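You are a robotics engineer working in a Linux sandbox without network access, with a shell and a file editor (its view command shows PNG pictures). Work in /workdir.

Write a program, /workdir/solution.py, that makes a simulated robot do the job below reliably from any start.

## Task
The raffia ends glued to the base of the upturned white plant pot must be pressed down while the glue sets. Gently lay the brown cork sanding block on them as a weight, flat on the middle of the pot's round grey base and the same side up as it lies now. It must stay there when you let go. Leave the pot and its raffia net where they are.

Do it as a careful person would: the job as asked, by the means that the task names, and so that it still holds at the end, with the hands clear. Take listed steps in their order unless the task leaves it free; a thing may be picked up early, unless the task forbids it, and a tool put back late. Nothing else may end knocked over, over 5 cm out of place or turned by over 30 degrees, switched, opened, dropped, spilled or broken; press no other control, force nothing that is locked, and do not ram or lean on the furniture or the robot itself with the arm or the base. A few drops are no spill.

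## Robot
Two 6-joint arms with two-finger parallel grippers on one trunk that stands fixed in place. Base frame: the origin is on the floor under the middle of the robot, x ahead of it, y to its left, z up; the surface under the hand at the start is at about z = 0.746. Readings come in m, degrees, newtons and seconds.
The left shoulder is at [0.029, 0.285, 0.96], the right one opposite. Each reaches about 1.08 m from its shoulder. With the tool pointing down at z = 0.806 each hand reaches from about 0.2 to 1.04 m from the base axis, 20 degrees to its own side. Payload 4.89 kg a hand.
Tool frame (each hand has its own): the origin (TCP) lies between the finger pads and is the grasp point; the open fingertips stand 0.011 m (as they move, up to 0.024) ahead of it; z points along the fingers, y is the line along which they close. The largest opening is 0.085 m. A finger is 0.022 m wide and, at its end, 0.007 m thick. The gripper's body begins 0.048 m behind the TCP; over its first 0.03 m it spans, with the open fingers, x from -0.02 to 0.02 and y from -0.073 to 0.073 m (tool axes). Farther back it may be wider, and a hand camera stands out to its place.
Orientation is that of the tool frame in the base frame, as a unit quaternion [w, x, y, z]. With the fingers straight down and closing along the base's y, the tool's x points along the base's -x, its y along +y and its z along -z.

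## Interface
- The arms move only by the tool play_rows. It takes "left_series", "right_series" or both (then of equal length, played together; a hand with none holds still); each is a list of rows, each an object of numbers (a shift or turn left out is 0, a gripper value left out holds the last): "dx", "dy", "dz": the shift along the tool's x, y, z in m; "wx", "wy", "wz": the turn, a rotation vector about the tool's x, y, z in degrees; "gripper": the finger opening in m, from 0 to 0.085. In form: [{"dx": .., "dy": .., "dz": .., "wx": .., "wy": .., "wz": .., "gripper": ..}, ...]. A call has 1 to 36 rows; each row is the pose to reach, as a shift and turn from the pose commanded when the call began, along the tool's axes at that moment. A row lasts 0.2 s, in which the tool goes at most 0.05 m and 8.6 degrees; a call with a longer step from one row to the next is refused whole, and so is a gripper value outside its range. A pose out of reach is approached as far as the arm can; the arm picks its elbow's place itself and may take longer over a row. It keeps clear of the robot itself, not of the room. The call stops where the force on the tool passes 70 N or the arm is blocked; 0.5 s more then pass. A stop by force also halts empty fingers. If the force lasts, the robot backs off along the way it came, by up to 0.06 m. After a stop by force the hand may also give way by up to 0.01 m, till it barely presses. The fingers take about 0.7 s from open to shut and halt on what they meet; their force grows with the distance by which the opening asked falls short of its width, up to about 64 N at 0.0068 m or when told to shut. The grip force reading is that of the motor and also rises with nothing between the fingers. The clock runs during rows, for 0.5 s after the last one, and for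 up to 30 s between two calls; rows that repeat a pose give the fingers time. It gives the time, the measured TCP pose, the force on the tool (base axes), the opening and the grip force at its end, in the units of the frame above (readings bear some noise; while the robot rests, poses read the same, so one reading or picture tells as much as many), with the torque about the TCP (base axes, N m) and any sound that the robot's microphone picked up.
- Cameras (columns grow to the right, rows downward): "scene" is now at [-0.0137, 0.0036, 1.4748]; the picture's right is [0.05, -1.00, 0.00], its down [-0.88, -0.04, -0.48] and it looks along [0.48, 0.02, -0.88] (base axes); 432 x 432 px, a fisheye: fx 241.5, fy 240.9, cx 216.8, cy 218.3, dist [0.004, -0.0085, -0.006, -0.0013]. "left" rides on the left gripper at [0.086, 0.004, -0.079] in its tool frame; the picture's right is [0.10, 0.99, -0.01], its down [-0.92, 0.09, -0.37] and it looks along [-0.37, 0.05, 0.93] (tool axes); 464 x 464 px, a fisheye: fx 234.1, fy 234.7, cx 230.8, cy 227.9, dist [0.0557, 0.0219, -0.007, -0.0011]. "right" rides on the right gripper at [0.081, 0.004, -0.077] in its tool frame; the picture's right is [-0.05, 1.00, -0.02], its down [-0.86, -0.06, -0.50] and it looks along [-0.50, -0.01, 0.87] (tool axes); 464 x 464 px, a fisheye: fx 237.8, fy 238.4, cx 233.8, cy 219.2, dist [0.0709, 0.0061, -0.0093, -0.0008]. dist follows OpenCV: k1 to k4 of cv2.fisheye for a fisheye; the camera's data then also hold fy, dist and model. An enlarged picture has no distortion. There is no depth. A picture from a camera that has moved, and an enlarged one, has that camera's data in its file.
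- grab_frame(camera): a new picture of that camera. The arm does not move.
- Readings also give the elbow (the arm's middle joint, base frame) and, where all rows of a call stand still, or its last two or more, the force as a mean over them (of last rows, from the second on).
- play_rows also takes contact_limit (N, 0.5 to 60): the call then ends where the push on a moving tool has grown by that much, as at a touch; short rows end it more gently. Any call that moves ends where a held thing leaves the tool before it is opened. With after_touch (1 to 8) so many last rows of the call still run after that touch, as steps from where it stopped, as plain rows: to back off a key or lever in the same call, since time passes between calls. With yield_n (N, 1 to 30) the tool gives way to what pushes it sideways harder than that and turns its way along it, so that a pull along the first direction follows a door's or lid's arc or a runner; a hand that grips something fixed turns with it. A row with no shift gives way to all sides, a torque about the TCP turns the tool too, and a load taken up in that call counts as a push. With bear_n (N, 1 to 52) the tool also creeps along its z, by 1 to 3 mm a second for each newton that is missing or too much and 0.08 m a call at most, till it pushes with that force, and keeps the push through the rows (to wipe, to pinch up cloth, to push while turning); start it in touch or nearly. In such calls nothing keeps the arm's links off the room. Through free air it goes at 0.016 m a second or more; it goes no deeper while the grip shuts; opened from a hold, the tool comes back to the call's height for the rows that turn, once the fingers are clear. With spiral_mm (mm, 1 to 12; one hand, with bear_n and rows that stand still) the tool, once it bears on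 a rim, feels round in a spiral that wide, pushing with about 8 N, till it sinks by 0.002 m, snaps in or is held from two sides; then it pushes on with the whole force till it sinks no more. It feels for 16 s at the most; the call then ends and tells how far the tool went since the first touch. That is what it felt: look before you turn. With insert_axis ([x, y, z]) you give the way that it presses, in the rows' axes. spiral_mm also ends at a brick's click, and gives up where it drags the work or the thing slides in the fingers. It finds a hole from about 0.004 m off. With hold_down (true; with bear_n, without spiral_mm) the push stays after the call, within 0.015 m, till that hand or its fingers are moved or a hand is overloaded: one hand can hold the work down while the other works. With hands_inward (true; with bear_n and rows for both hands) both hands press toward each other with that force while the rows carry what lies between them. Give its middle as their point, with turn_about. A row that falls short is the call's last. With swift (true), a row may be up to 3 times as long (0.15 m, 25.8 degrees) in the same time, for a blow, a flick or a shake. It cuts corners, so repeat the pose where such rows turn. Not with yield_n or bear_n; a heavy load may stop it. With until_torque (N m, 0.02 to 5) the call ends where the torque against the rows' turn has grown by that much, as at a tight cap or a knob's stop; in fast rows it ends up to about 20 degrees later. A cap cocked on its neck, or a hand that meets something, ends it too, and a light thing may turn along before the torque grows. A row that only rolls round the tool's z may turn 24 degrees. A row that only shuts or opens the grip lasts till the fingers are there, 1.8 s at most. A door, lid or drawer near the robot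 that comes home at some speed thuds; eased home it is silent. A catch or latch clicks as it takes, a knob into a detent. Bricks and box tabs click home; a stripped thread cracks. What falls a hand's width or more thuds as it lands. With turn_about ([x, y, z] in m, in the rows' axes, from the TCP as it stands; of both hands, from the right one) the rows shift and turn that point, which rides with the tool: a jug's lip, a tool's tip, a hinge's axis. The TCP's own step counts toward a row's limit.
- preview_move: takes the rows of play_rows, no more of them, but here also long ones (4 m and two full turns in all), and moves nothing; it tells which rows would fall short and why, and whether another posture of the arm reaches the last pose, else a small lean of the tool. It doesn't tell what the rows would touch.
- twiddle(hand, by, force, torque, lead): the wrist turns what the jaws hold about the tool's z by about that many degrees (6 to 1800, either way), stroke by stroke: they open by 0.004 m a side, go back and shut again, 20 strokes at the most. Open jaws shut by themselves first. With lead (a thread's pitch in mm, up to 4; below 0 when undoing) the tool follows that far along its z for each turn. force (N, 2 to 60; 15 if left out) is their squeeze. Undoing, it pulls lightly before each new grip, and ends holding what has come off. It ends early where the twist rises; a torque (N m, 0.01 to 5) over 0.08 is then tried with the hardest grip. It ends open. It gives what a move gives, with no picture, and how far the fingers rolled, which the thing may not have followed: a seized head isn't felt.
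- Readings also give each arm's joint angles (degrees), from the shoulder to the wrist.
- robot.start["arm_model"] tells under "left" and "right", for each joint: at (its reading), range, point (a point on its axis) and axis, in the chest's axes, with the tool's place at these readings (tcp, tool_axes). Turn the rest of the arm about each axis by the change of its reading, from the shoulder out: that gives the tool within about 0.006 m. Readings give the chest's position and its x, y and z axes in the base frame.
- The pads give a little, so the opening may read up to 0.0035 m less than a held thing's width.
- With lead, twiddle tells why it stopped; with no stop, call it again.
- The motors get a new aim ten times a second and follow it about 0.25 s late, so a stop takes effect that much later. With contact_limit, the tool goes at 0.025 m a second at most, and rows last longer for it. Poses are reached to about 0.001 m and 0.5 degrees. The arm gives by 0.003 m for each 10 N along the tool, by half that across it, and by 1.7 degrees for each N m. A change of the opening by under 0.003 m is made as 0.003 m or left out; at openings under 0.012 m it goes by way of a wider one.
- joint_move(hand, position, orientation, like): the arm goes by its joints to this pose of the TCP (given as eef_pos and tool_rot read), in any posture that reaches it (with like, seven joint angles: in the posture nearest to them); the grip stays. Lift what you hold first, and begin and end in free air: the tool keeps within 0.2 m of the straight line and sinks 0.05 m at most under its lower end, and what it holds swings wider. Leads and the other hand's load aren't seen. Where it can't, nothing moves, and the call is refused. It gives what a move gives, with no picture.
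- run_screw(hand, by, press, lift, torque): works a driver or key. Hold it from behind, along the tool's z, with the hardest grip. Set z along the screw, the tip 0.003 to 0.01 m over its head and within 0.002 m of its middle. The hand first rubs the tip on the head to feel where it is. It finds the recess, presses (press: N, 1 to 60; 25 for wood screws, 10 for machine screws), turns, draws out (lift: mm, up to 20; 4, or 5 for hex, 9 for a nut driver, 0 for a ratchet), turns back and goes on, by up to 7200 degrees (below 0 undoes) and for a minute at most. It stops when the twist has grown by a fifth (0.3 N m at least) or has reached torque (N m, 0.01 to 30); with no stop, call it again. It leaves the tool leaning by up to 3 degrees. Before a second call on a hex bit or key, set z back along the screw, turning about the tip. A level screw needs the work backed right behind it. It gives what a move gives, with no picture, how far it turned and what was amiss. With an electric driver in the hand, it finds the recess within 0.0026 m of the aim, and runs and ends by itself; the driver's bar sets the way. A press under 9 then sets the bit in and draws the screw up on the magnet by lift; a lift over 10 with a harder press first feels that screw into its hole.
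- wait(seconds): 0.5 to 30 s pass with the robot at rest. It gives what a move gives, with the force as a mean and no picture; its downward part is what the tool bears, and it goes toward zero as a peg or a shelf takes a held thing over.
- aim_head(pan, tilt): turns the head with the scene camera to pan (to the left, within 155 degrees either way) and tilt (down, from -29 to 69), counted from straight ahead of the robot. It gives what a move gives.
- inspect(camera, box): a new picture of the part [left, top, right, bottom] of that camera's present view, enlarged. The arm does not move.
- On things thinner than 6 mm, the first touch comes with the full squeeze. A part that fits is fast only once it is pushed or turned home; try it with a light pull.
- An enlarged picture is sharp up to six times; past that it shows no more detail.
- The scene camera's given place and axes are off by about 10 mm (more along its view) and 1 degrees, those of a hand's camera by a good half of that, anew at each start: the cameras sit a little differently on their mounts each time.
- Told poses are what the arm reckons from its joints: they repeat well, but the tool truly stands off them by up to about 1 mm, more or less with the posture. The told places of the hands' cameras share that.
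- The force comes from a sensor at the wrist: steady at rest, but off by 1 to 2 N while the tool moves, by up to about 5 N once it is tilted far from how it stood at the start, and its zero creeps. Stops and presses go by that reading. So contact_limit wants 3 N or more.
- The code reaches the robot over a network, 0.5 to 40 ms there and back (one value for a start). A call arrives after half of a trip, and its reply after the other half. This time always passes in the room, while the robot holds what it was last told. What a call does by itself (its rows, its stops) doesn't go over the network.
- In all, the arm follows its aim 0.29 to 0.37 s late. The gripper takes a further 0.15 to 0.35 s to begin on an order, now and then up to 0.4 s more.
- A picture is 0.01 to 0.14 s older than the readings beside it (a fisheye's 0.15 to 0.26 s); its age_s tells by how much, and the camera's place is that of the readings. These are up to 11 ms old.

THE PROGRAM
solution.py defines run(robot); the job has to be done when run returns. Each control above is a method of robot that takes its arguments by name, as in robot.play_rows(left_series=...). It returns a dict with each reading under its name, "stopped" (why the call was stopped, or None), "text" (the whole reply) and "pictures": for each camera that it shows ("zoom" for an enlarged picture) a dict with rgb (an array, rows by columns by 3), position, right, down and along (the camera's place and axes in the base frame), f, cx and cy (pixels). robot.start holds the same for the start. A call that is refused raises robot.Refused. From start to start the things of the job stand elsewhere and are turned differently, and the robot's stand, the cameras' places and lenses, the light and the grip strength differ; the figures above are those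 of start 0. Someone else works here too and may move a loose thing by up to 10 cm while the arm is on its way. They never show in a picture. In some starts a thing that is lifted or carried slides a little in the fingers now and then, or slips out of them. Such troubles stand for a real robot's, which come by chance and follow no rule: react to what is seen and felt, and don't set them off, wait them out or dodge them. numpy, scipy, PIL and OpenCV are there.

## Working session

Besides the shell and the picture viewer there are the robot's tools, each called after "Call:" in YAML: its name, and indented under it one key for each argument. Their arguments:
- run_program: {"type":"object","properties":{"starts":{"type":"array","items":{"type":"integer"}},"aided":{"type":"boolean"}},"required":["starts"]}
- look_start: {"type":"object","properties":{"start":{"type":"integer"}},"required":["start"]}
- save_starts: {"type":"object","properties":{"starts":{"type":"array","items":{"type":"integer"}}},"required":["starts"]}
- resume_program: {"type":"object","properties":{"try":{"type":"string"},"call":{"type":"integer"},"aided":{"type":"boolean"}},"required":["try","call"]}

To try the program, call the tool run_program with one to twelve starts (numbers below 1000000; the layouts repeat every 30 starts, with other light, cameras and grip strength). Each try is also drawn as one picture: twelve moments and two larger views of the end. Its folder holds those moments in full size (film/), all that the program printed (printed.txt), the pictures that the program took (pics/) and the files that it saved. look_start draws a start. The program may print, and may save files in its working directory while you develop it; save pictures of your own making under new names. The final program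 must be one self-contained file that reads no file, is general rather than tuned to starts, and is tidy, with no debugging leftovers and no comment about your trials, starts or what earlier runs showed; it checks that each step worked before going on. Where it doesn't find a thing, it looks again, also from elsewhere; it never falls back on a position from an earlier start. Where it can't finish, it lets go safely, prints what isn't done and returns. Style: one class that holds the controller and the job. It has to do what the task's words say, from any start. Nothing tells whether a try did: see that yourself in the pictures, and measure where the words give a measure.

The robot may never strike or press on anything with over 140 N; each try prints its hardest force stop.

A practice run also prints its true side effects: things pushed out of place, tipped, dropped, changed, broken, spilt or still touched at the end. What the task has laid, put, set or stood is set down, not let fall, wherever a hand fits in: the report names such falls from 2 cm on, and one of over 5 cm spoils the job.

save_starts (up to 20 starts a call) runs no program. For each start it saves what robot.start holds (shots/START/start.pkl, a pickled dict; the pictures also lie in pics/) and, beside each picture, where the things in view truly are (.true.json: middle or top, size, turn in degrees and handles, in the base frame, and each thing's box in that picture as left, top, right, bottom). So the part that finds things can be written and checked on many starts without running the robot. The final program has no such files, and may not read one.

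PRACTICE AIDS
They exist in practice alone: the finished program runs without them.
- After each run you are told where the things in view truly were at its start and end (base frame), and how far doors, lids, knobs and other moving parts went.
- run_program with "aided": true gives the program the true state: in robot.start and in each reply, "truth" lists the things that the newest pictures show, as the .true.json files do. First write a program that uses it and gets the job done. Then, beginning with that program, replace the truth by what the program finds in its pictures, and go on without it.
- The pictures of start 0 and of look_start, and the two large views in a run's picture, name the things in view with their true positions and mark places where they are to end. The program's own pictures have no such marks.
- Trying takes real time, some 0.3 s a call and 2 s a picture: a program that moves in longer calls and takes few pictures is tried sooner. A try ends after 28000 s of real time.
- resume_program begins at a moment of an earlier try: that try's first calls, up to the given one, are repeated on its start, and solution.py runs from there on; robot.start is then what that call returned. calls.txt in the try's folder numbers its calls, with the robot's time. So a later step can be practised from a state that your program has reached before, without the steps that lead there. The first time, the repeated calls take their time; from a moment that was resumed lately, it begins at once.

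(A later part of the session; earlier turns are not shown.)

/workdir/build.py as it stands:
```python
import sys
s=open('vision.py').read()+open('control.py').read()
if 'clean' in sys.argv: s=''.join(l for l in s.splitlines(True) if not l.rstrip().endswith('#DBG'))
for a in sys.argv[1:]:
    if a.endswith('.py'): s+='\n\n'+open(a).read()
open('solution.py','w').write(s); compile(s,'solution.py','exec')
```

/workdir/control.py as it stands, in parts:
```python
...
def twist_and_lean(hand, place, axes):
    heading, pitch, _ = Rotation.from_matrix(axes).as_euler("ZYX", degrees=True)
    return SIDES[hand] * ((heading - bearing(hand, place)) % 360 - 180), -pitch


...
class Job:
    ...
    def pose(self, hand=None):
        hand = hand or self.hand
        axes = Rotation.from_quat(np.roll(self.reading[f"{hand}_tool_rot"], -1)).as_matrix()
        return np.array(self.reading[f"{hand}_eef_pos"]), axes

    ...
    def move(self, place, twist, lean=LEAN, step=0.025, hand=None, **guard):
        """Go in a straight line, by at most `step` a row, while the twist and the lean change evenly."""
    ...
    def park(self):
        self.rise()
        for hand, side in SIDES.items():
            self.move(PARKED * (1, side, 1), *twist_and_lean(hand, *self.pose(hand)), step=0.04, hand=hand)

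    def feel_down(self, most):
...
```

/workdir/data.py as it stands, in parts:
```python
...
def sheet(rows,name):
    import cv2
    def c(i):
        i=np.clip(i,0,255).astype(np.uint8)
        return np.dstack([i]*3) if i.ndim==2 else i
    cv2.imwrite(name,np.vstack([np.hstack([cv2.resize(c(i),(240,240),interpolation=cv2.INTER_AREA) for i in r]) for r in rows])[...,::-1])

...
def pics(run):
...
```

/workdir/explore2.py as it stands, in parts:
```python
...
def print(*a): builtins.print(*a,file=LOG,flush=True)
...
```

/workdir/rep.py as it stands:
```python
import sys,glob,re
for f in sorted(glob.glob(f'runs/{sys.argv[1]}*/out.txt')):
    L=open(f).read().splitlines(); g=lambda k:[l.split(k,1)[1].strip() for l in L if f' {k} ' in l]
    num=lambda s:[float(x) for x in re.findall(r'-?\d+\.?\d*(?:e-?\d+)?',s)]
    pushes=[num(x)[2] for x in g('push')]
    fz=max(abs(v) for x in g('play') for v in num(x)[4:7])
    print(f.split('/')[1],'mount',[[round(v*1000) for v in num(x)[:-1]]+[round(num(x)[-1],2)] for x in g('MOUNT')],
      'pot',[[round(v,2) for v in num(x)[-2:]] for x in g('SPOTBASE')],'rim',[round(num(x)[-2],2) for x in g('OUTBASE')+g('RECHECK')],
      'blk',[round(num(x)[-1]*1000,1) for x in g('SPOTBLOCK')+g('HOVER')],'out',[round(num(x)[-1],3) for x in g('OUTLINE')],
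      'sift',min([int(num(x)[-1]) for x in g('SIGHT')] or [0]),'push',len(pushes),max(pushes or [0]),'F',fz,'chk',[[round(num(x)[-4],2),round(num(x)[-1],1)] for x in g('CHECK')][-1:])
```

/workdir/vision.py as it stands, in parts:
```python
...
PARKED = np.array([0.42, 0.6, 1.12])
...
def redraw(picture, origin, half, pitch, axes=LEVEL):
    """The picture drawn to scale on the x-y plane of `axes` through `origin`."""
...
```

Call:
run_program:
  starts: [10,11,12,13,14,15,30,31,32,33,34,35]

```text
start 10: the program ran to its end; ended at 138 s after 104 calls; force stops 0; side effects: none; picture: runs/010_start10/film.png
truly, at the start (base frame, m): 
truly, at the end (base frame, m): sanding block middle [0.86, 0.094, 0.931], turned 136.0 degrees; white plant pot base top [0.862, 0.095, 0.912], turned -89.0 degrees
Done: the block lies 1 mm from the base's middle, tilted by 1 degrees.

start 11: the program ran to its end; ended at 162 s after 122 calls; force stops 0; side effects: none; picture: runs/010_start11/film.png
truly, at the start (base frame, m): sanding block middle [0.576, 0.051, 0.773], turned -116.0 degrees; white plant pot base top [0.859, 0.075, 0.929], turned -90.0 degrees; raffia tail middle [0.765, 0.16, 0.849]; raffia tail middle [0.778, 0.12, 0.865]; raffia tail middle [0.792, 0.168, 0.858]; raffia tail middle [0.807, 0.15, 0.878]; raffia tail middle [0.781, 0.081, 0.876]; raffia tail middle [0.783, 0.083, 0.873]; raffia tail middle [0.797, 0.064, 0.88]; raffia tail middle [0.799, 0.202, 0.822]; raffia tail middle [0.801, 0.006, 0.863]; raffia tail middle [0.823, 0.183, 0.842]; raffia tail middle [0.821, 0.013, 0.873]; raffia tail middle [0.827, -0.026, 0.849]; raffia tail middle [0.837, 0.056, 0.889]; wooden pressing stick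 middle [0.646, -0.349, 0.764], turned 73.0 degrees
truly, at the end (base frame, m): sanding block middle [0.859, 0.076, 0.948], turned 136.0 degrees; white plant pot base top [0.859, 0.075, 0.929], turned -90.0 degrees; art brush middle [0.636, -0.538, 0.763], turned 120.0 degrees
Done: the block lies 1 mm from the base's middle, tilted by 2 degrees.

start 12: the program ran to its end; ended at 144 s after 116 calls; force stops 0; side effects: none; picture: runs/010_start12/film.png
truly, at the start (base frame, m): sanding block middle [0.756, -0.021, 0.764], turned 104.0 degrees; white plant pot base top [0.889, 0.215, 0.92], turned -83.0 degrees; raffia tail middle [0.786, 0.288, 0.84]; raffia tail middle [0.829, 0.283, 0.869]; raffia tail middle [0.812, 0.3, 0.849]; raffia tail middle [0.804, 0.25, 0.856]; raffia tail middle [0.812, 0.212, 0.867]; raffia tail middle [0.813, 0.214, 0.864]; raffia tail middle [0.829, 0.197, 0.871]; raffia tail middle [0.815, 0.334, 0.813]; raffia tail middle [0.841, 0.318, 0.833]; raffia tail middle [0.87, 0.193, 0.88]; raffia tail middle [0.889, 0.366, 0.838]; raffia tail middle [0.882, 0.337, 0.829]; wooden pressing stick middle [0.723, -0.208, 0.755], turned 110.0 degrees; raffia tail middle [0.84, 0.139, 0.854]
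truly, at the end (base frame, m): sanding block middle [0.889, 0.215, 0.939], turned 145.0 degrees; white plant pot base top [0.889, 0.215, 0.92], turned -83.0 degrees; glue stick middle [0.65, 0.733, 0.756], turned 7.0 degrees
Done: the block lies 1 mm from the base's middle, tilted by 1 degrees.

start 13: the program ran to its end; ended at 147 s after 109 calls; force stops 0; side effects: none; picture: runs/010_start13/film.png
truly, at the start (base frame, m): sanding block middle [0.441, -0.132, 0.77], turned -8.0 degrees; white plant pot base top [0.885, -0.009, 0.926], turned -96.0 degrees; wooden pressing stick middle [0.683, -0.403, 0.761], turned 89.0 degrees; raffia tail middle [0.843, -0.107, 0.846]; raffia tail middle [0.82, -0.073, 0.86]; raffia tail middle [0.841, -0.067, 0.87]; spare raffia strand middle [0.704, -0.548, 0.756]; paint dish middle [0.821, -0.497, 0.77], turned -123.0 degrees; raffia tail middle [0.8, 0.085, 0.846]; raffia tail middle [0.908, -0.121, 0.852]; raffia tail middle [0.921, -0.152, 0.838]; raffia tail middle [0.905, -0.113, 0.85]; raffia tail middle [0.809, 0.043, 0.862]
truly, at the end (base frame, m): sanding block middle [0.885, -0.008, 0.945], turned 131.0 degrees; white plant pot base top [0.885, -0.009, 0.926], turned -96.0 degrees; art brush middle [0.607, -0.614, 0.76], turned 96.0 degrees
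Done: the block lies 1 mm from the base's middle, tilted by 1 degrees.

start 14: the program ran to its end; ended at 154 s after 122 calls; force stops 0; side effects: none; picture: runs/010_start14/film.png
truly, at the start (base frame, m): sanding block middle [0.528, -0.098, 0.765], turned 40.0 degrees; white plant pot base top [0.89, 0.067, 0.921], turned -91.0 degrees; wooden pressing stick middle [0.679, -0.354, 0.756], turned 132.0 degrees; raffia tail middle [0.798, 0.153, 0.841]; raffia tail middle [0.826, 0.161, 0.851]; raffia tail middle [0.84, 0.142, 0.87]; raffia tail middle [0.81, 0.112, 0.857]; raffia tail middle [0.813, 0.074, 0.868]; raffia tail middle [0.815, 0.076, 0.865]; raffia tail middle [0.833, 0.194, 0.815]; raffia tail middle [0.857, 0.175, 0.835]; raffia tail middle [0.828, 0.057, 0.872]; raffia tail middle [0.831, -0.002, 0.856]; raffia tail middle [0.856, -0.034, 0.842]; raffia tail middle [0.911, 0.216, 0.84]; raffia tail middle [0.851, 0.005, 0.865]
truly, at the end (base frame, m): sanding block middle [0.891, 0.067, 0.94], turned 135.0 degrees; white plant pot base top [0.89, 0.067, 0.921], turned -91.0 degrees; art brush middle [0.628, -0.572, 0.755], turned 55.0 degrees
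Done: the block lies 1 mm from the base's middle, tilted by 2 degrees.

start 15: the program ran to its end; ended at 142 s after 114 calls; force stops 0; side effects: none; picture: runs/010_start15/film.png
truly, at the start (base frame, m): sanding block middle [0.481, 0.039, 0.765], turned 68.0 degrees; white plant pot base top [0.877, 0.033, 0.921], turned -96.0 degrees; raffia tail middle [0.812, -0.03, 0.855]; raffia tail middle [0.792, 0.127, 0.841]
truly, at the end (base frame, m): sanding block middle [0.878, 0.033, 0.94], turned 133.0 degrees; white plant pot base top [0.877, 0.033, 0.921], turned -96.0 degrees; art brush middle [0.612, -0.538, 0.755], turned 104.0 degrees
Done: the block lies 1 mm from the base's middle, tilted by 1 degrees.

start 30: the program ran to its end; ended at 164 s after 121 calls; force stops 0; side effects: none; picture: runs/010_start30/film.png
truly, at the start (base frame, m): sanding block middle [0.509, -0.119, 0.761], turned -178.0 degrees; white plant pot base top [0.884, 0.115, 0.917], turned -87.0 degrees; raffia tail middle [0.785, 0.194, 0.837]; raffia tail middle [0.801, 0.154, 0.853]; raffia tail middle [0.806, 0.116, 0.864]; wooden pressing stick middle [0.686, -0.281, 0.751], turned 30.0 degrees; raffia tail middle [0.808, 0.118, 0.861]; raffia tail middle [0.829, 0.186, 0.866]; raffia tail middle [0.813, 0.204, 0.846]; raffia tail middle [0.823, 0.1, 0.868]; raffia tail middle [0.817, 0.238, 0.81]
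truly, at the end (base frame, m): sanding block middle [0.885, 0.115, 0.936], turned -42.0 degrees; white plant pot base top [0.884, 0.115, 0.917], turned -87.0 degrees; glue stick middle [0.676, 0.646, 0.753], turned 3.0 degrees
Done: the block lies 1 mm from the base's middle, tilted by 2 degrees.

start 31: the program ran to its end; ended at 134 s after 104 calls; force stops 0; side effects: none; picture: runs/010_start31/film.png
truly, at the start (base frame, m): sanding block middle [0.718, -0.102, 0.761], turned -78.0 degrees; white plant pot base top [0.95, 0.077, 0.917], turned -93.0 degrees
truly, at the end (base frame, m): sanding block middle [0.95, 0.077, 0.936], turned -43.0 degrees; white plant pot base top [0.95, 0.077, 0.917], turned -93.0 degrees
Done: the block lies 0 mm from the base's middle, tilted by 1 degrees.

start 32: the program ran to its end; ended at 142 s after 108 calls; force stops 0; side effects: none; picture: runs/010_start32/film.png
truly, at the start (base frame, m): sanding block middle [0.597, 0.141, 0.771], turned 69.0 degrees; white plant pot base top [0.924, 0.057, 0.926], turned -95.0 degrees; raffia tail middle [0.861, -0.008, 0.861]; raffia tail middle [0.848, 0.069, 0.873]; raffia tail middle [0.862, 0.051, 0.878]; raffia tail middle [0.85, 0.071, 0.871]; raffia tail middle [0.881, -0.002, 0.87]; raffia tail middle [0.884, -0.042, 0.847]; wooden pressing stick middle [0.695, -0.326, 0.761], turned 113.0 degrees; raffia tail middle [0.901, 0.039, 0.886]; raffia tail middle [0.847, 0.108, 0.862]; raffia tail middle [0.838, 0.149, 0.847]; raffia tail middle [0.941, 0.004, 0.882]
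truly, at the end (base frame, m): sanding block middle [0.923, 0.057, 0.946], turned 135.0 degrees; white plant pot base top [0.924, 0.057, 0.926], turned -95.0 degrees; art brush middle [0.682, -0.578, 0.76], turned 97.0 degrees
Done: the block lies 1 mm from the base's middle, tilted by 0 degrees.

start 33: the program ran to its end; ended at 151 s after 116 calls; force stops 0; side effects: none; picture: runs/010_start33/film.png
truly, at the start (base frame, m): sanding block middle [0.518, 0.184, 0.775], turned 25.0 degrees; white plant pot base top [0.893, 0.127, 0.931], turned -91.0 degrees; raffia tail middle [0.8, 0.213, 0.851]; raffia tail middle [0.827, 0.221, 0.86]; raffia tail middle [0.812, 0.172, 0.866]; raffia tail middle [0.842, 0.202, 0.88]; raffia tail middle [0.815, 0.134, 0.877]; raffia tail middle [0.817, 0.135, 0.875]; raffia tail middle [0.834, 0.254, 0.824]; raffia tail middle [0.831, 0.117, 0.882]; raffia tail middle [0.858, 0.235, 0.844]; raffia tail middle [0.871, 0.107, 0.891]
truly, at the end (base frame, m): sanding block middle [0.892, 0.126, 0.95], turned 140.0 degrees; white plant pot base top [0.893, 0.127, 0.931], turned -91.0 degrees; art brush middle [0.654, -0.523, 0.765], turned 81.0 degrees
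Done: the block lies 1 mm from the base's middle, tilted by 1 degrees.

start 34: the program ran to its end; ended at 165 s after 122 calls; force stops 0; side effects: none; picture: runs/010_start34/film.png
truly, at the start (base frame, m): sanding block middle [0.579, 0.2, 0.77], turned 5.0 degrees; white plant pot base top [0.875, 0.111, 0.926], turned -91.0 degrees; raffia tail middle [0.782, 0.197, 0.846]; raffia tail middle [0.81, 0.205, 0.855]; raffia tail middle [0.825, 0.186, 0.875]; raffia tail middle [0.795, 0.156, 0.862]; raffia tail middle [0.798, 0.118, 0.873]; raffia tail middle [0.8, 0.119, 0.87]; raffia tail middle [0.817, 0.238, 0.819]; raffia tail middle [0.841, 0.218, 0.839]; raffia tail middle [0.813, 0.1, 0.877]; raffia tail middle [0.894, 0.26, 0.844]; raffia tail middle [0.853, 0.091, 0.886]; raffia tail middle [0.884, 0.232, 0.835]
truly, at the end (base frame, m): sanding block middle [0.875, 0.109, 0.945], turned -42.0 degrees; white plant pot base top [0.875, 0.111, 0.926], turned -91.0 degrees; art brush middle [0.657, -0.514, 0.76], turned 98.0 degrees
Done: the block lies 2 mm from the base's middle, tilted by 1 degrees.

start 35: the program ran to its end; ended at 165 s after 116 calls; force stops 0; side effects: none; picture: runs/010_start35/film.png
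truly, at the start (base frame, m): sanding block middle [0.641, 0.055, 0.768], turned -22.0 degrees; white plant pot base top [0.883, 0.09, 0.924], turned -90.0 degrees; wooden pressing stick middle [0.673, -0.321, 0.759], turned 100.0 degrees; raffia tail middle [0.789, 0.175, 0.844]; raffia tail middle [0.816, 0.183, 0.853]; raffia tail middle [0.831, 0.165, 0.873]; raffia tail middle [0.802, 0.134, 0.86]; raffia tail middle [0.823, 0.217, 0.818]; raffia tail middle [0.806, 0.096, 0.871]; raffia tail middle [0.825, 0.02, 0.858]; raffia tail middle [0.808, 0.098, 0.868]; raffia tail middle [0.847, 0.198, 0.838]; raffia tail middle [0.852, -0.011, 0.844]; raffia tail middle [0.845, 0.028, 0.868]; raffia tail middle [0.821, 0.079, 0.875]; raffia tail middle [0.9, 0.24, 0.843]
truly, at the end (base frame, m): sanding block middle [0.883, 0.09, 0.943], turned -39.0 degrees; white plant pot base top [0.883, 0.09, 0.924], turned -90.0 degrees; art brush middle [0.656, -0.572, 0.758], turned 131.0 degrees
Done: the block lies 0 mm from the base's middle, tilted by 1 degrees.
```

```bash
cd /workdir && python - <<'EOF'
s=open('control.py').read()
a='''            self.move(PARKED * (1, side, 1), *twist_and_lean(hand, *self.pose(hand)), step=0.04, hand=hand)
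'''
assert a in s
s=s.replace(a,'''            twist, _ = twist_and_lean(hand, *self.pose(hand))
            self.move(PARKED * (1, side, 1), twist, lean=0, step=0.04, hand=hand)
''')
open('control.py','w').write(s)
EOF
python build.py; python rep.py 010 | cut -c1-200; grep LEVEL runs/010*/out.txt | awk '{print $1,$(NF-1)}' | sed 's/runs.010_//; s/.out.txt:[0-9.]*//' | awk '{printf "%s %.1f; ",$1,$2}'
```

```text
010_start10 mount [[-4, -3, 2, 0.69]] pot [[0.28, 0.13]] rim [0.76, 0.97, 0.67] blk [14.1, 13.9] out [0.101] sift 205 push 10 4.1 F 3.7 chk [[0.63, 0.9]]
010_start11 mount [[7, 1, 9, 0.68]] pot [[0.25, 0.18]] rim [0.76, 0.97, 0.72] blk [14.8, 16.3, 16.3] out [0.071] sift 388 push 13 2.3 F 2.3 chk [[0.68, 1.6]]
010_start12 mount [[3, 1, -3, 0.67]] pot [[0.24, 0.08]] rim [0.84, 0.98, 0.78] blk [12.7, 15.4, 15.5] out [0.104] sift 306 push 14 2.6 F 2.1 chk [[0.62, 1.0]]
010_start13 mount [[8, 5, 10, 0.64]] pot [[0.25, 0.16]] rim [0.88, 0.97, 0.82] blk [14.9, 13.3] out [0.074] sift 246 push 11 3.1 F 3.4 chk [[0.72, 1.2]]
010_start14 mount [[2, 4, 2, 0.7]] pot [[0.2, 0.14]] rim [0.73, 0.98, 0.76] blk [15.0, 14.4, 14.4] out [0.066] sift 301 push 15 1.9 F 1.9 chk [[0.66, 1.9]]
010_start15 mount [[-8, 2, 9, 0.72]] pot [[0.16, 0.1]] rim [0.91, 0.97, 0.77] blk [12.3, 15.5] out [0.098] sift 333 push 13 2.6 F 6.3 chk [[0.62, 1.1]]
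010_start30 mount [[-2, -1, 2, 0.68]] pot [[0.15, 0.11], [0.15, 0.12]] rim [0.54, 0.77, 0.96, 0.74] blk [14.9, 14.0] out [0.098] sift 334 push 13 1.6 F 1.4 chk [[0.64, 1.9]]
010_start31 mount [[1, -1, 2, 0.69]] pot [[0.27, 0.17]] rim [0.76, 0.97, 0.71] blk [13.4, 13.2] out [0.101] sift 185 push 10 1.0 F 1.5 chk [[0.67, 0.8]]
010_start32 mount [[4, -2, 5, 0.75]] pot [[0.24, 0.17]] rim [0.81, 0.98, 0.78] blk [14.8, 15.9] out [0.089] sift 315 push 10 1.5 F 2.2 chk [[0.64, 0.5]]
010_start33 mount [[-2, 3, 10, 0.68]] pot [[0.22, 0.07]] rim [0.89, 0.97, 0.79] blk [13.5, 15.3, 15.1] out [0.085] sift 277 push 12 0.8 F 1.8 chk [[0.66, 1.0]]
010_start34 mount [[-1, 1, -4, 0.74]] pot [[0.25, 0.13]] rim [0.88, 0.97, 0.77] blk [12.2, 16.4, 16.4] out [0.111] sift 276 push 13 2.9 F 2.6 chk [[0.68, 1.2]]
010_start35 mount [[-3, 1, 11, 0.71]] pot [[0.27, 0.17]] rim [0.93, 0.96, 0.76] blk [11.5, 14.5] out [0.098] sift 331 push 12 1.6 F 1.8 chk [[0.65, 0.6]]
start10 22.4; start10 22.5; start10 22.4; start11 30.8; start11 30.7; start11 30.8; start12 25.9; start12 25.9; start12 25.9; start13 30.8; start13 31.0; start13 31.0; start14 24.5; start14 24.5; start14 21.4; start15 30.0; start15 29.9; start15 30.0; start30 30.1; start30 30.2; start30 30.3; start31 24.4; start31 24.4; start31 24.4; start32 29.1; start32 29.0; start32 29.1; start33 29.9; start33 29.8; start33 29.9; start34 30.0; start34 29.8; start34 29.9; start35 30.5; start35 30.3; start35 30.4; 
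```

Call:
run_program:
  starts: [36,37,38,39,40,41,42,43,44,45,60,61]

```text
start 36: the program ran to its end; ended at 140 s after 108 calls; force stops 0; side effects: none; picture: runs/011_start36/film.png
truly, at the start (base frame, m): sanding block middle [0.65, -0.176, 0.764], turned 88.0 degrees; white plant pot base top [0.9, 0.172, 0.92], turned -87.0 degrees; raffia tail middle [0.802, 0.252, 0.84]; raffia tail middle [0.817, 0.213, 0.856]; raffia tail middle [0.845, 0.244, 0.869]; raffia tail middle [0.83, 0.262, 0.849]; raffia tail middle [0.823, 0.175, 0.867]; raffia tail middle [0.825, 0.176, 0.864]; raffia tail middle [0.839, 0.158, 0.871]; raffia tail middle [0.834, 0.296, 0.813]; raffia tail middle [0.86, 0.278, 0.833]; raffia tail middle [0.88, 0.152, 0.88]
truly, at the end (base frame, m): sanding block middle [0.901, 0.172, 0.939], turned 143.0 degrees; white plant pot base top [0.9, 0.172, 0.92], turned -87.0 degrees
Done: the block lies 1 mm from the base's middle, tilted by 1 degrees.

start 37: the program ran to its end; ended at 172 s after 121 calls; force stops 0; side effects: none; picture: runs/011_start37/film.png
truly, at the start (base frame, m): sanding block middle [0.635, -0.09, 0.769], turned -21.0 degrees; white plant pot base top [0.84, 0.2, 0.925], turned -84.0 degrees; raffia tail middle [0.738, 0.274, 0.845]; raffia tail middle [0.781, 0.269, 0.874]; raffia tail middle [0.755, 0.235, 0.861]; raffia tail middle [0.763, 0.198, 0.872]; raffia tail middle [0.765, 0.2, 0.869]; raffia tail middle [0.764, 0.286, 0.854]; raffia tail middle [0.78, 0.183, 0.876]; raffia tail middle [0.821, 0.178, 0.885]; raffia tail middle [0.793, 0.303, 0.838]; raffia tail middle [0.767, 0.32, 0.818]; raffia tail middle [0.791, 0.125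, 0.859]; wooden pressing stick middle [0.707, -0.266, 0.76], turned 95.0 degrees; raffia tail middle [0.81, 0.134, 0.869]; raffia tail middle [0.841, 0.351, 0.843]
truly, at the end (base frame, m): sanding block middle [0.841, 0.199, 0.944], turned -36.0 degrees; white plant pot base top [0.84, 0.2, 0.925], turned -84.0 degrees; glue stick tray middle [0.631, 0.726, 0.761], turned -84.0 degrees
Done: the block lies 1 mm from the base's middle, tilted by 1 degrees.

start 38: the program ran to its end; ended at 148 s after 115 calls; force stops 0; side effects: none; picture: runs/011_start38/film.png
truly, at the start (base frame, m): sanding block middle [0.633, 0.097, 0.771], turned -101.0 degrees; white plant pot base top [0.928, 0.037, 0.927], turned -91.0 degrees; raffia tail middle [0.869, -0.032, 0.861]; raffia tail middle [0.889, -0.024, 0.871]; raffia tail middle [0.894, -0.064, 0.847]; raffia tail middle [0.865, 0.027, 0.878]; raffia tail middle [0.85, 0.045, 0.873]; wooden pressing stick middle [0.716, -0.36, 0.761], turned 91.0 degrees; raffia tail middle [0.852, 0.046, 0.871]; raffia tail middle [0.906, 0.018, 0.886]; raffia tail middle [0.847, 0.083, 0.862]; raffia tail middle [0.948, -0.014, 0.882]; raffia tail middle [0.96, -0.072, 0.853]; raffia tail middle [0.957, -0.064, 0.85]; raffia tail middle [0.975, -0.102, 0.839]; raffia tail middle [0.984, -0.056, 0.859]
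truly, at the end (base frame, m): sanding block middle [0.928, 0.036, 0.946], turned -46.0 degrees; white plant pot base top [0.928, 0.037, 0.927], turned -91.0 degrees
Done: the block lies 1 mm from the base's middle, tilted by 1 degrees.

start 39: the program ran to its end; ended at 180 s after 128 calls; force stops 0; side effects: none; picture: runs/011_start39/film.png
truly, at the start (base frame, m): sanding block middle [0.514, 0.066, 0.76], turned 168.0 degrees; white plant pot base top [0.865, 0.034, 0.916], turned -97.0 degrees; raffia tail middle [0.781, 0.129, 0.836]; raffia tail middle [0.789, 0.087, 0.851]; raffia tail middle [0.822, 0.114, 0.865]; raffia tail middle [0.809, 0.134, 0.845]; wooden pressing stick middle [0.626, -0.344, 0.75], turned 64.0 degrees; raffia tail middle [0.788, 0.049, 0.862]; raffia tail middle [0.791, 0.05, 0.86]; raffia tail middle [0.802, 0.03, 0.867]; raffia tail middle [0.819, 0.166, 0.809]; raffia tail middle [0.842, 0.145, 0.829]; raffia tail middle [0.799, -0.029, 0.85]; raffia tail middle [0.822, -0.064, 0.836]; raffia tail middle [0.82, -0.024, 0.86]; raffia tail middle [0.841, 0.017, 0.876]
truly, at the end (base frame, m): sanding block middle [0.867, 0.035, 0.935], turned 133.0 degrees; white plant pot base top [0.865, 0.034, 0.916], turned -97.0 degrees; art brush middle [0.618, -0.564, 0.75], turned 80.0 degrees
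Done: the block lies 2 mm from the base's middle, tilted by 1 degrees.

start 40: the program ran to its end; ended at 145 s after 111 calls; force stops 0; side effects: none; picture: runs/011_start40/film.png
truly, at the start (base frame, m): sanding block middle [0.469, -0.147, 0.756], turned 127.0 degrees; white plant pot base top [0.862, 0.095, 0.912], turned -89.0 degrees; raffia tail middle [0.766, 0.178, 0.832]; raffia tail middle [0.78, 0.137, 0.847]; raffia tail middle [0.808, 0.168, 0.861]; raffia tail middle [0.784, 0.099, 0.858]; wooden pressing stick middle [0.664, -0.314, 0.746], turned 110.0 degrees; raffia tail middle [0.786, 0.101, 0.856]; raffia tail middle [0.793, 0.187, 0.841]; raffia tail middle [0.8, 0.083, 0.863]
truly, at the end (base frame, m): sanding block middle [0.862, 0.096, 0.931], turned 137.0 degrees; white plant pot base top [0.862, 0.095, 0.912], turned -89.0 degrees
Done: the block lies 1 mm from the base's middle, tilted by 2 degrees.

start 41: the program ran to its end; ended at 228 s after 167 calls; force stops 0; side effects: none; picture: runs/011_start41/film.png
truly, at the start (base frame, m): sanding block middle [0.576, 0.051, 0.773], turned -116.0 degrees; white plant pot base top [0.859, 0.075, 0.929], turned -90.0 degrees; raffia tail middle [0.765, 0.16, 0.849]; raffia tail middle [0.792, 0.168, 0.858]; raffia tail middle [0.778, 0.12, 0.865]; raffia tail middle [0.807, 0.15, 0.878]; raffia tail middle [0.781, 0.081, 0.876]; wooden pressing stick middle [0.646, -0.349, 0.764], turned 73.0 degrees; raffia tail middle [0.783, 0.083, 0.873]; raffia tail middle [0.801, 0.006, 0.863]; raffia tail middle [0.799, 0.202, 0.822]; raffia tail middle [0.797, 0.064, 0.88]; raffia tail middle [0.821, 0.013, 0.873]; raffia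 tail middle [0.823, 0.183, 0.842]; raffia tail middle [0.827, -0.026, 0.849]; raffia tail middle [0.837, 0.056, 0.889]
truly, at the end (base frame, m): sanding block middle [0.856, 0.076, 0.948], turned 135.0 degrees; white plant pot base top [0.859, 0.075, 0.929], turned -90.0 degrees; art brush middle [0.636, -0.538, 0.763], turned 120.0 degrees
Setback: stopped in row 6 (left hand): the held thing left the tool; the commanded pose is now the measured one.
Setback: stopped in row 6 (left hand): the held thing left the tool; the commanded pose is now the measured one.
Done: the block lies 1 mm from the base's middle, tilted by 0 degrees.

start 42: the program ran to its end; ended at 151 s after 118 calls; force stops 0; side effects: none; picture: runs/011_start42/film.png
truly, at the start (base frame, m): sanding block middle [0.756, -0.021, 0.764], turned 104.0 degrees; white plant pot base top [0.889, 0.215, 0.92], turned -83.0 degrees; raffia tail middle [0.786, 0.288, 0.84]; raffia tail middle [0.804, 0.25, 0.856]; wooden pressing stick middle [0.723, -0.208, 0.755], turned 110.0 degrees; raffia tail middle [0.812, 0.212, 0.867]; raffia tail middle [0.813, 0.214, 0.864]; raffia tail middle [0.829, 0.283, 0.869]; raffia tail middle [0.812, 0.3, 0.849]; raffia tail middle [0.829, 0.197, 0.871]; raffia tail middle [0.815, 0.334, 0.813]; raffia tail middle [0.841, 0.318, 0.833]; raffia tail middle [0.84, 0.139, 0.854]; raffia tail middle [0.87, 0.193, 0.88]; raffia tail middle [0.859, 0.149, 0.864]
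truly, at the end (base frame, m): sanding block middle [0.89, 0.215, 0.939], turned 146.0 degrees; white plant pot base top [0.889, 0.215, 0.92], turned -83.0 degrees; glue stick middle [0.65, 0.733, 0.756], turned 7.0 degrees
Done: the block lies 1 mm from the base's middle, tilted by 1 degrees.

start 43: the program ran to its end; ended at 153 s after 112 calls; force stops 0; side effects: none; picture: runs/011_start43/film.png
truly, at the start (base frame, m): sanding block middle [0.441, -0.132, 0.77], turned -8.0 degrees; white plant pot base top [0.885, -0.009, 0.926], turned -96.0 degrees; wooden pressing stick middle [0.683, -0.403, 0.761], turned 89.0 degrees; raffia tail middle [0.82, -0.072, 0.86]; raffia tail middle [0.843, -0.107, 0.846]; raffia tail middle [0.841, -0.067, 0.87]; raffia tail middle [0.822, -0.013, 0.877]
truly, at the end (base frame, m): sanding block middle [0.885, -0.008, 0.945], turned 131.0 degrees; white plant pot base top [0.885, -0.009, 0.926], turned -96.0 degrees; art brush middle [0.607, -0.614, 0.76], turned 96.0 degrees
Done: the block lies 1 mm from the base's middle, tilted by 1 degrees.

start 44: the program ran to its end; ended at 149 s after 110 calls; force stops 0; side effects: none; picture: runs/011_start44/film.png
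truly, at the start (base frame, m): sanding block middle [0.528, -0.098, 0.765], turned 40.0 degrees; white plant pot base top [0.89, 0.067, 0.921], turned -91.0 degrees; raffia tail middle [0.798, 0.153, 0.841]; raffia tail middle [0.81, 0.112, 0.857]; raffia tail middle [0.84, 0.142, 0.87]; raffia tail middle [0.813, 0.074, 0.868]; raffia tail middle [0.815, 0.076, 0.865]; raffia tail middle [0.826, 0.161, 0.851]; raffia tail middle [0.828, 0.057, 0.872]; raffia tail middle [0.833, 0.194, 0.815]; raffia tail middle [0.857, 0.175, 0.835]; raffia tail middle [0.868, 0.047, 0.881]; raffia tail middle [0.831, -0.002, 0.856]; raffia tail middle [0.851, 0.005, 0.865]; raffia tail middle [0.9, 0.188, 0.83]; raffia tail middle [0.911, 0.216, 0.84]
truly, at the end (base frame, m): sanding block middle [0.889, 0.065, 0.94], turned 136.0 degrees; white plant pot base top [0.89, 0.067, 0.921], turned -91.0 degrees; art brush middle [0.628, -0.572, 0.755], turned 55.0 degrees
Done: the block lies 1 mm from the base's middle, tilted by 1 degrees.

start 45: the program ran to its end; ended at 151 s after 119 calls; force stops 0; side effects: none; picture: runs/011_start45/film.png
truly, at the start (base frame, m): sanding block middle [0.481, 0.039, 0.765], turned 68.0 degrees; white plant pot base top [0.877, 0.033, 0.921], turned -96.0 degrees; wooden pressing stick middle [0.67, -0.308, 0.756], turned 76.0 degrees; raffia tail middle [0.812, -0.03, 0.855]; raffia tail middle [0.833, -0.025, 0.865]; raffia tail middle [0.835, -0.065, 0.841]; raffia tail middle [0.814, 0.029, 0.872]; raffia tail middle [0.792, 0.127, 0.841]; raffia tail middle [0.8, 0.047, 0.868]; raffia tail middle [0.802, 0.048, 0.865]; raffia tail middle [0.82, 0.133, 0.85]; raffia tail middle [0.833,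 0.113, 0.87]; raffia tail middle [0.853, 0.016, 0.881]; raffia tail middle [0.8, 0.085, 0.857]; raffia tail middle [0.83, 0.165, 0.815]
truly, at the end (base frame, m): sanding block middle [0.876, 0.034, 0.94], turned 134.0 degrees; white plant pot base top [0.877, 0.033, 0.921], turned -96.0 degrees; art brush middle [0.612, -0.538, 0.755], turned 104.0 degrees
Done: the block lies 1 mm from the base's middle, tilted by 1 degrees.

start 60: the program ran to its end; ended at 152 s after 112 calls; force stops 0; side effects: none; picture: runs/011_start60/film.png
truly, at the start (base frame, m): sanding block middle [0.509, -0.119, 0.761], turned -178.0 degrees; white plant pot base top [0.884, 0.115, 0.917], turned -87.0 degrees; wooden pressing stick middle [0.686, -0.281, 0.751], turned 30.0 degrees; raffia tail middle [0.806, 0.116, 0.864]; raffia tail middle [0.801, 0.154, 0.853]; raffia tail middle [0.785, 0.194, 0.837]; raffia tail middle [0.808, 0.118, 0.861]; raffia tail middle [0.829, 0.186, 0.866]; raffia tail middle [0.823, 0.1, 0.868]; raffia tail middle [0.813, 0.204, 0.846]; raffia tail middle [0.864, 0.094, 0.877]
truly, at the end (base frame, m): sanding block middle [0.886, 0.116, 0.936], turned -42.0 degrees; white plant pot base top [0.884, 0.115, 0.917], turned -87.0 degrees
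Done: the block lies 2 mm from the base's middle, tilted by 2 degrees.

start 61: the program ran to its end; ended at 148 s after 110 calls; force stops 0; side effects: none; picture: runs/011_start61/film.png
truly, at the start (base frame, m): sanding block middle [0.718, -0.102, 0.761], turned -78.0 degrees; white plant pot base top [0.95, 0.077, 0.917], turned -93.0 degrees; raffia tail middle [0.86, 0.166, 0.837]; raffia tail middle [0.873, 0.087, 0.864]; raffia tail middle [0.871, 0.125, 0.853]; raffia tail middle [0.875, 0.088, 0.861]; wooden pressing stick middle [0.741, -0.319, 0.752], turned 105.0 degrees; raffia tail middle [0.887, 0.069, 0.868]; raffia tail middle [0.902, 0.154, 0.866]; raffia tail middle [0.888, 0.173, 0.846]
truly, at the end (base frame, m): sanding block middle [0.949, 0.077, 0.936], turned -42.0 degrees; white plant pot base top [0.95, 0.077, 0.917], turned -93.0 degrees
Done: the block lies 1 mm from the base's middle, tilted by 1 degrees.
```

```bash
cd /workdir; python rep.py 011 | cut -c1-170; grep -e 'left the' -e ' BLOCK' runs/011_start41/out.txt | grep -v SETB| cut -c1-110;  grep -e SIGHT -e 'play' runs/010_start10/out.txt | sed -n '18,36p' | cut -c1-110; grep -e BASE runs/010_start30/out.txt | cut -c1-120
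cat > t8.py <<'EOF'
from vision import *; from data import *
rows=[]
for run in('runs/010_start30','runs/010_start10','runs/010_start15'):
    row=[]
    for fn,p,rd,base,block in pics(run):
        if fn in('measure_base','approach'): row.append(redraw(p,base,.13,.001).rgb)
        if fn=='views' and not row: row.append(p['rgb'])
    rows.append((row+[row[0]*0])[:5])
sheet(rows,'m.png')
EOF
python t8.py
```

```text
011_start36 mount [[-8, 3, 14, 0.76]] pot [[0.24, 0.13]] rim [0.87, 0.96, 0.84] blk [9.3, 14.6] out [0.113] sift 267 push 12 3.6 F 3.5 chk [[0.65, 1.0]]
011_start37 mount [[-4, 7, -3, 0.73]] pot [[0.25, 0.16]] rim [0.78, 0.98, 0.76] blk [11.9, 15.4, 15.3] out [0.107] sift 317 push 13 0.1 F 2.9 chk [[0.68, 1.3]]
011_start38 mount [[-5, 4, 8, 0.73]] pot [[0.23, 0.16]] rim [0.92, 0.96, 0.7] blk [11.3, 16.4] out [0.117] sift 346 push 13 2.3 F 2.2 chk [[0.62, 1.4]]
011_start39 mount [[-7, 7, 2, 0.72]] pot [[0.26, 0.12]] rim [0.73, 0.97, 0.78] blk [14.7, 15.4, 15.5] out [0.113] sift 273 push 15 0.5 F 2.3 chk [[0.66, 1.2]]
011_start40 mount [[-2, 1, 4, 0.77]] pot [[0.25, 0.13]] rim [0.91, 0.98, 0.88] blk [14.3, 15.7] out [0.107] sift 354 push 14 1.9 F 8.3 chk [[0.65, 1.7]]
011_start41 mount [[1, 1, -6, 0.66]] pot [[0.19, 0.1]] rim [0.81, 0.97, 0.73] blk [13.5, 13.3, 12.1, 13.1] out [0.06] sift 192 push 15 3.5 F 2.9 chk [[0.63, 0.5]]
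011_start42 mount [[0, -5, -8, 0.71]] pot [[0.21, 0.11]] rim [0.78, 0.97, 0.82] blk [13.0, 15.4, 15.2] out [0.109] sift 317 push 15 3.0 F 2.8 chk [[0.68, 1.5]]
011_start43 mount [[-3, 2, 8, 0.74]] pot [[0.27, 0.16]] rim [0.79, 0.96, 0.79] blk [14.0, 14.4] out [0.094] sift 316 push 12 1.7 F 1.6 chk [[0.66, 0.9]]
011_start44 mount [[6, -5, -14, 0.69]] pot [[0.21, 0.08]] rim [0.89, 0.98, 0.78] blk [10.0, 15.8] out [0.071] sift 299 push 11 1.9 F 1.7 chk [[0.65, 1.0]]
011_start45 mount [[-1, 2, -1, 0.74]] pot [[0.26, 0.13]] rim [0.78, 0.98, 0.79] blk [12.2, 14.9, 14.7] out [0.093] sift 253 push 13 2.0 F 2.3 chk [[0.64, 0.6]]
011_start60 mount [[1, 6, -4, 0.71]] pot [[0.22, 0.15]] rim [0.82, 0.98, 0.8] blk [15.6, 13.8] out [0.104] sift 263 push 13 1.7 F 2.2 chk [[0.63, 1.7]]
011_start61 mount [[-1, -4, -1, 0.74]] pot [[0.25, 0.15]] rim [0.77, 0.97, 0.76] blk [13.4, 15.8] out [0.113] sift 289 push 13 3.7 F 3.8 chk [[0.67, 0.9]]
63.1 BLOCK [0.5737 0.0533 0.7838] [ 0.0012 -0.0039  1.    ] 0.06294404489220266 414
86.3 play 14 [0.5758, 0.0523, 0.8826] [-0.3, -1.6, 0.5] 0.0548 0.1 [12.2, 27.5, 0.0, 98.4, 117.5, 61.2, 73.5] 
93.7 BLOCK [0.5737 0.0516 0.7839] [-0.0018  0.0003  1.    ] 0.06294404489220266 409
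115.5 play 14 [0.5759, 0.0505, 0.8797] [-0.1, -1.1, 0.6] 0.0548 0.0 [12.3, 28.0, 0.0, 98.2, 117.7, 61.1, 73.0]
123.0 BLOCK [0.5675 0.0489 0.7838] [-0.001  -0.0006  1.    ] 0.06294404489220266 399
65.9 play 19 [0.467, -0.1479, 0.9012] [0.0, -0.1, 0.0] 0.0851 0.0 [41.2, 27.5, 0.0, 107.2, 164.0, 84.0, 169.4]
70.4 play 19 [0.4665, -0.1486, 0.8079] [-0.2, -0.5, -0.2] 0.0851 0.1 [41.2, 37.8, 0.0, 109.2, 176.7, 83.7, 169
71.4 SIGHT [ 0.4687 -0.148   0.7686] [ 0.0021 -0.0003  0.0007] [ 0.0043 -0.0006  1.    ] 262
72.4 play 1 [0.4685, -0.1476, 0.8084] [0.2, -0.2, 0.0] 0.0851 0.1 [41.1, 37.7, 0.0, 108.9, 176.0, 84.0, 169.2]
74.9 play 9 [0.4687, -0.1476, 0.7643] [-0.3, 0.3, -0.1] 0.0851 0.0 [41.0, 43.0, 0.0, 108.7, 181.0, 83.7, 168.7
75.9 SIGHT [ 0.4688 -0.1479  0.7686] [ 0.0001  0.0001 -0.    ] [0.0081 0.0005 1.    ] 331
76.9 play 1 [0.4685, -0.1486, 0.7647] [-0.1, 0.2, -0.5] 0.0851 0.1 [41.2, 43.1, 0.0, 108.5, 180.9, 84.0, 169.3
79.7 play 2 [0.4685, -0.1485, 0.765] [-0.2, 0.5, 0.3] 0.0619 57.5 [41.1, 43.1, 0.0, 108.5, 181.0, 84.0, 169.3]
81.5 play 5 [0.4694, -0.1479, 0.7887] [0.4, 0.2, -1.0] 0.0619 57.0 [40.9, 40.2, 0.0, 108.9, 178.6, 83.6, 169.3
85.0 play 14 [0.4695, -0.1476, 0.9934] [0.5, 0.3, -0.7] 0.0619 57.2 [41.0, 19.7, 0.0, 102.1, 151.2, 83.9, 169.
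89.2 play 18 [0.6868, 0.1354, 0.9917] [0.3, 0.0, -0.7] 0.0619 57.0 [7.0, 18.4, 0.0, 103.1, 146.7, 72.6, 147.7]
91.5 SIGHT [0.6855 0.1366 0.9871] [-0.0012  0.0013 -0.0086] [-0.0949  0.0984  0.9906] 205
94.5 play 11 [0.8637, 0.0922, 0.9921] [-0.3, 0.0, -0.3] 0.0619 57.4 [9.9, 43.8, 0.0, 58.3, 120.8, 78.0, 148.7]
95.5 SIGHT [0.8619 0.0944 0.9876] [-0.0018  0.0022 -0.0085] [0.0121 0.0039 0.9999] 255
97.3 play 5 [0.864, 0.0916, 0.9736] [0.1, -0.2, 0.6] 0.0619 56.7 [10.0, 44.4, 0.0, 60.3, 123.9, 78.1, 148.8] N
98.4 SIGHT [0.8621 0.0931 0.9692] [-0.0019  0.0015 -0.0084] [0.0031 0.0042 1.    ] 252
100.6 play 7 [0.8632, 0.0923, 0.9544] [0.2, 0.1, 1.0] 0.0619 57.5 [9.9, 45.1, 0.0, 61.9, 126.0, 77.9, 148.2] N
102.5 play 1 [0.8634, 0.0924, 0.9532] [0.4, 0.5, 0.6] 0.0619 56.9 [9.9, 45.2, 0.0, 62.0, 126.1, 77.9, 148.2] N
104.4 play 1 [0.8634, 0.0921, 0.952] [0.6, 0.5, 0.3] 0.0619 57.4 [9.9, 45.2, 0.0, 62.0, 126.3, 77.9, 148.2] No
9.4 SPOTBASE [0.878 0.114 0.92 ] (0.1480361372232437, 0.11448774)
32.3 OUTBASE None (0.5388888888888889, 0.05583442777403603)
39.3 SPOTBASE [0.883  0.1126 0.92  ] (0.1515754610300064, 0.11774342)
45.9 OUTBASE [0.887  0.1163 0.92  ] (0.7722222222222223, 0.06147310812746783)
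49.0 OUTBASE [0.8863 0.1158 0.92  ] (0.9611111111111111, 0.0614735458637653)
49.0 BASE [0.8863 0.1162 0.921 ] 0.00028222799002962774
```

View /workdir/m.png

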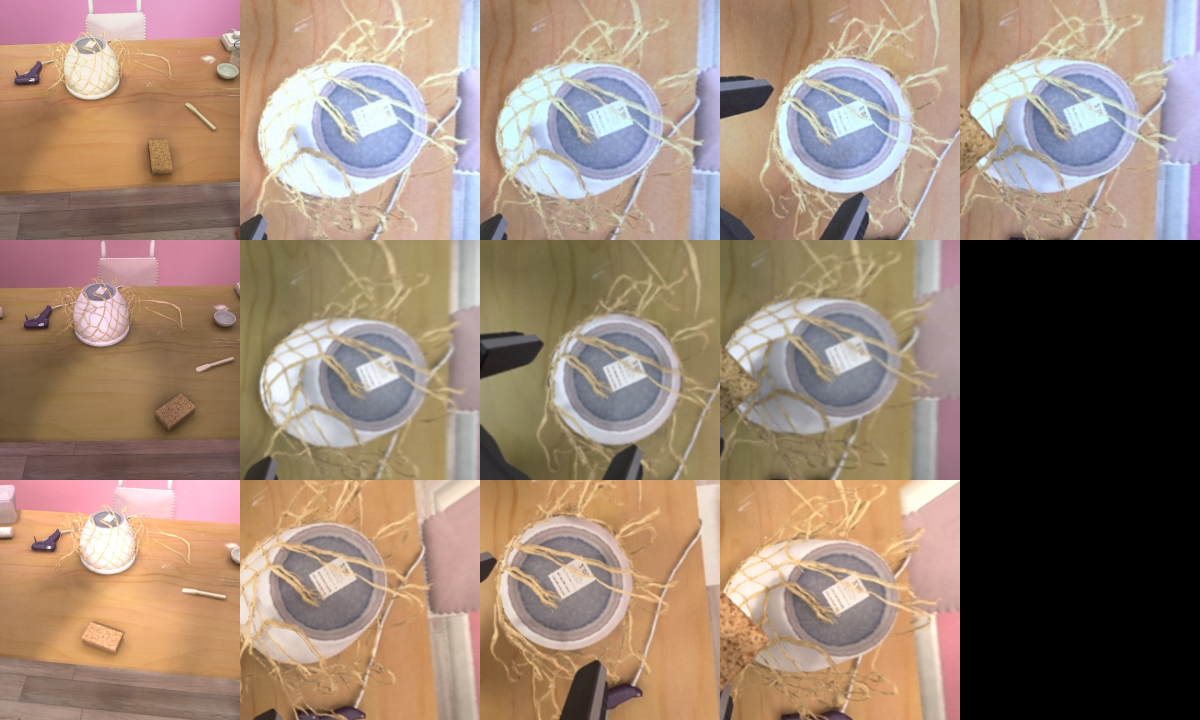

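```bash
cd /workdir && cat > t9.py <<'EOF'
import json,glob,re,numpy as np
num=lambda s:[float(x) for x in re.findall(r'-?\d+\.?\d*(?:e-?\d+)?',s)]
T={10:([0.469,-0.147,0.756],[0.862,0.095,0.912])}
for s in range(16):
    D={}
    for f in glob.glob(f'shots/{s}/pics/*.true.json'):
        for t in json.load(open(f))['things']: D.setdefault(t['name'],t)
    if s!=10: T[s]=(D['sanding block']['centre'],D['white plant pot base']['top'])
E=[]
for f in sorted(glob.glob('runs/0*/out.txt')):
    L=open(f).read().splitlines(); g=lambda k:[num(l.split(k,1)[1]) for l in L if f' {k} ' in l]
    if not g('SIGHT'): continue
    s=int(re.search(r'start(\d+)',f)[1])%30
    if s not in T: continue
    E.append([*(np.array(g('SIGHT')[1][:3])-T[s][0]-[0,0,.015]),*(np.array(g('BASE')[0][:3])-T[s][1]),g('BLOCK')[0][-2]])
    for l in L:
        if ' play ' in l and max(map(abs,num(l)[5:8]))>5: print(f,l[:100])
E=np.array(E)*1000; print(len(E)); print(E.mean(0).round(1),E.std(0).round(1),E.min(0).round(1),E.max(0).round(1),sep='\n')
EOF
python t9.py | tail -22
```

```text
runs/010_start15/out.txt 78.7 play 2 [0.4817, 0.0386, 0.7756] [0.5, -0.2, 6.3] 0.0624 48.3 [15.6, 30.8, 0.0, 117.0, 143.1, 60
runs/011_start40/out.txt 79.7 play 2 [0.4679, -0.1481, 0.7662] [-2.7, 0.1, 8.3] 0.062 51.4 [41.5, 42.9, 0.0, 108.6, 180.8, 85
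34
[-0.1 -0.3 -1.5  0.7 -0.2  1.3 62.3]
[0.6 0.7 0.8 0.9 1.3 1.8 0.4]
[-1.5 -1.7 -3.3 -0.9 -3.2 -3.7 61.7]
[ 1.2  1.3  0.5  2.7  2.7  4.1 63.4]
```

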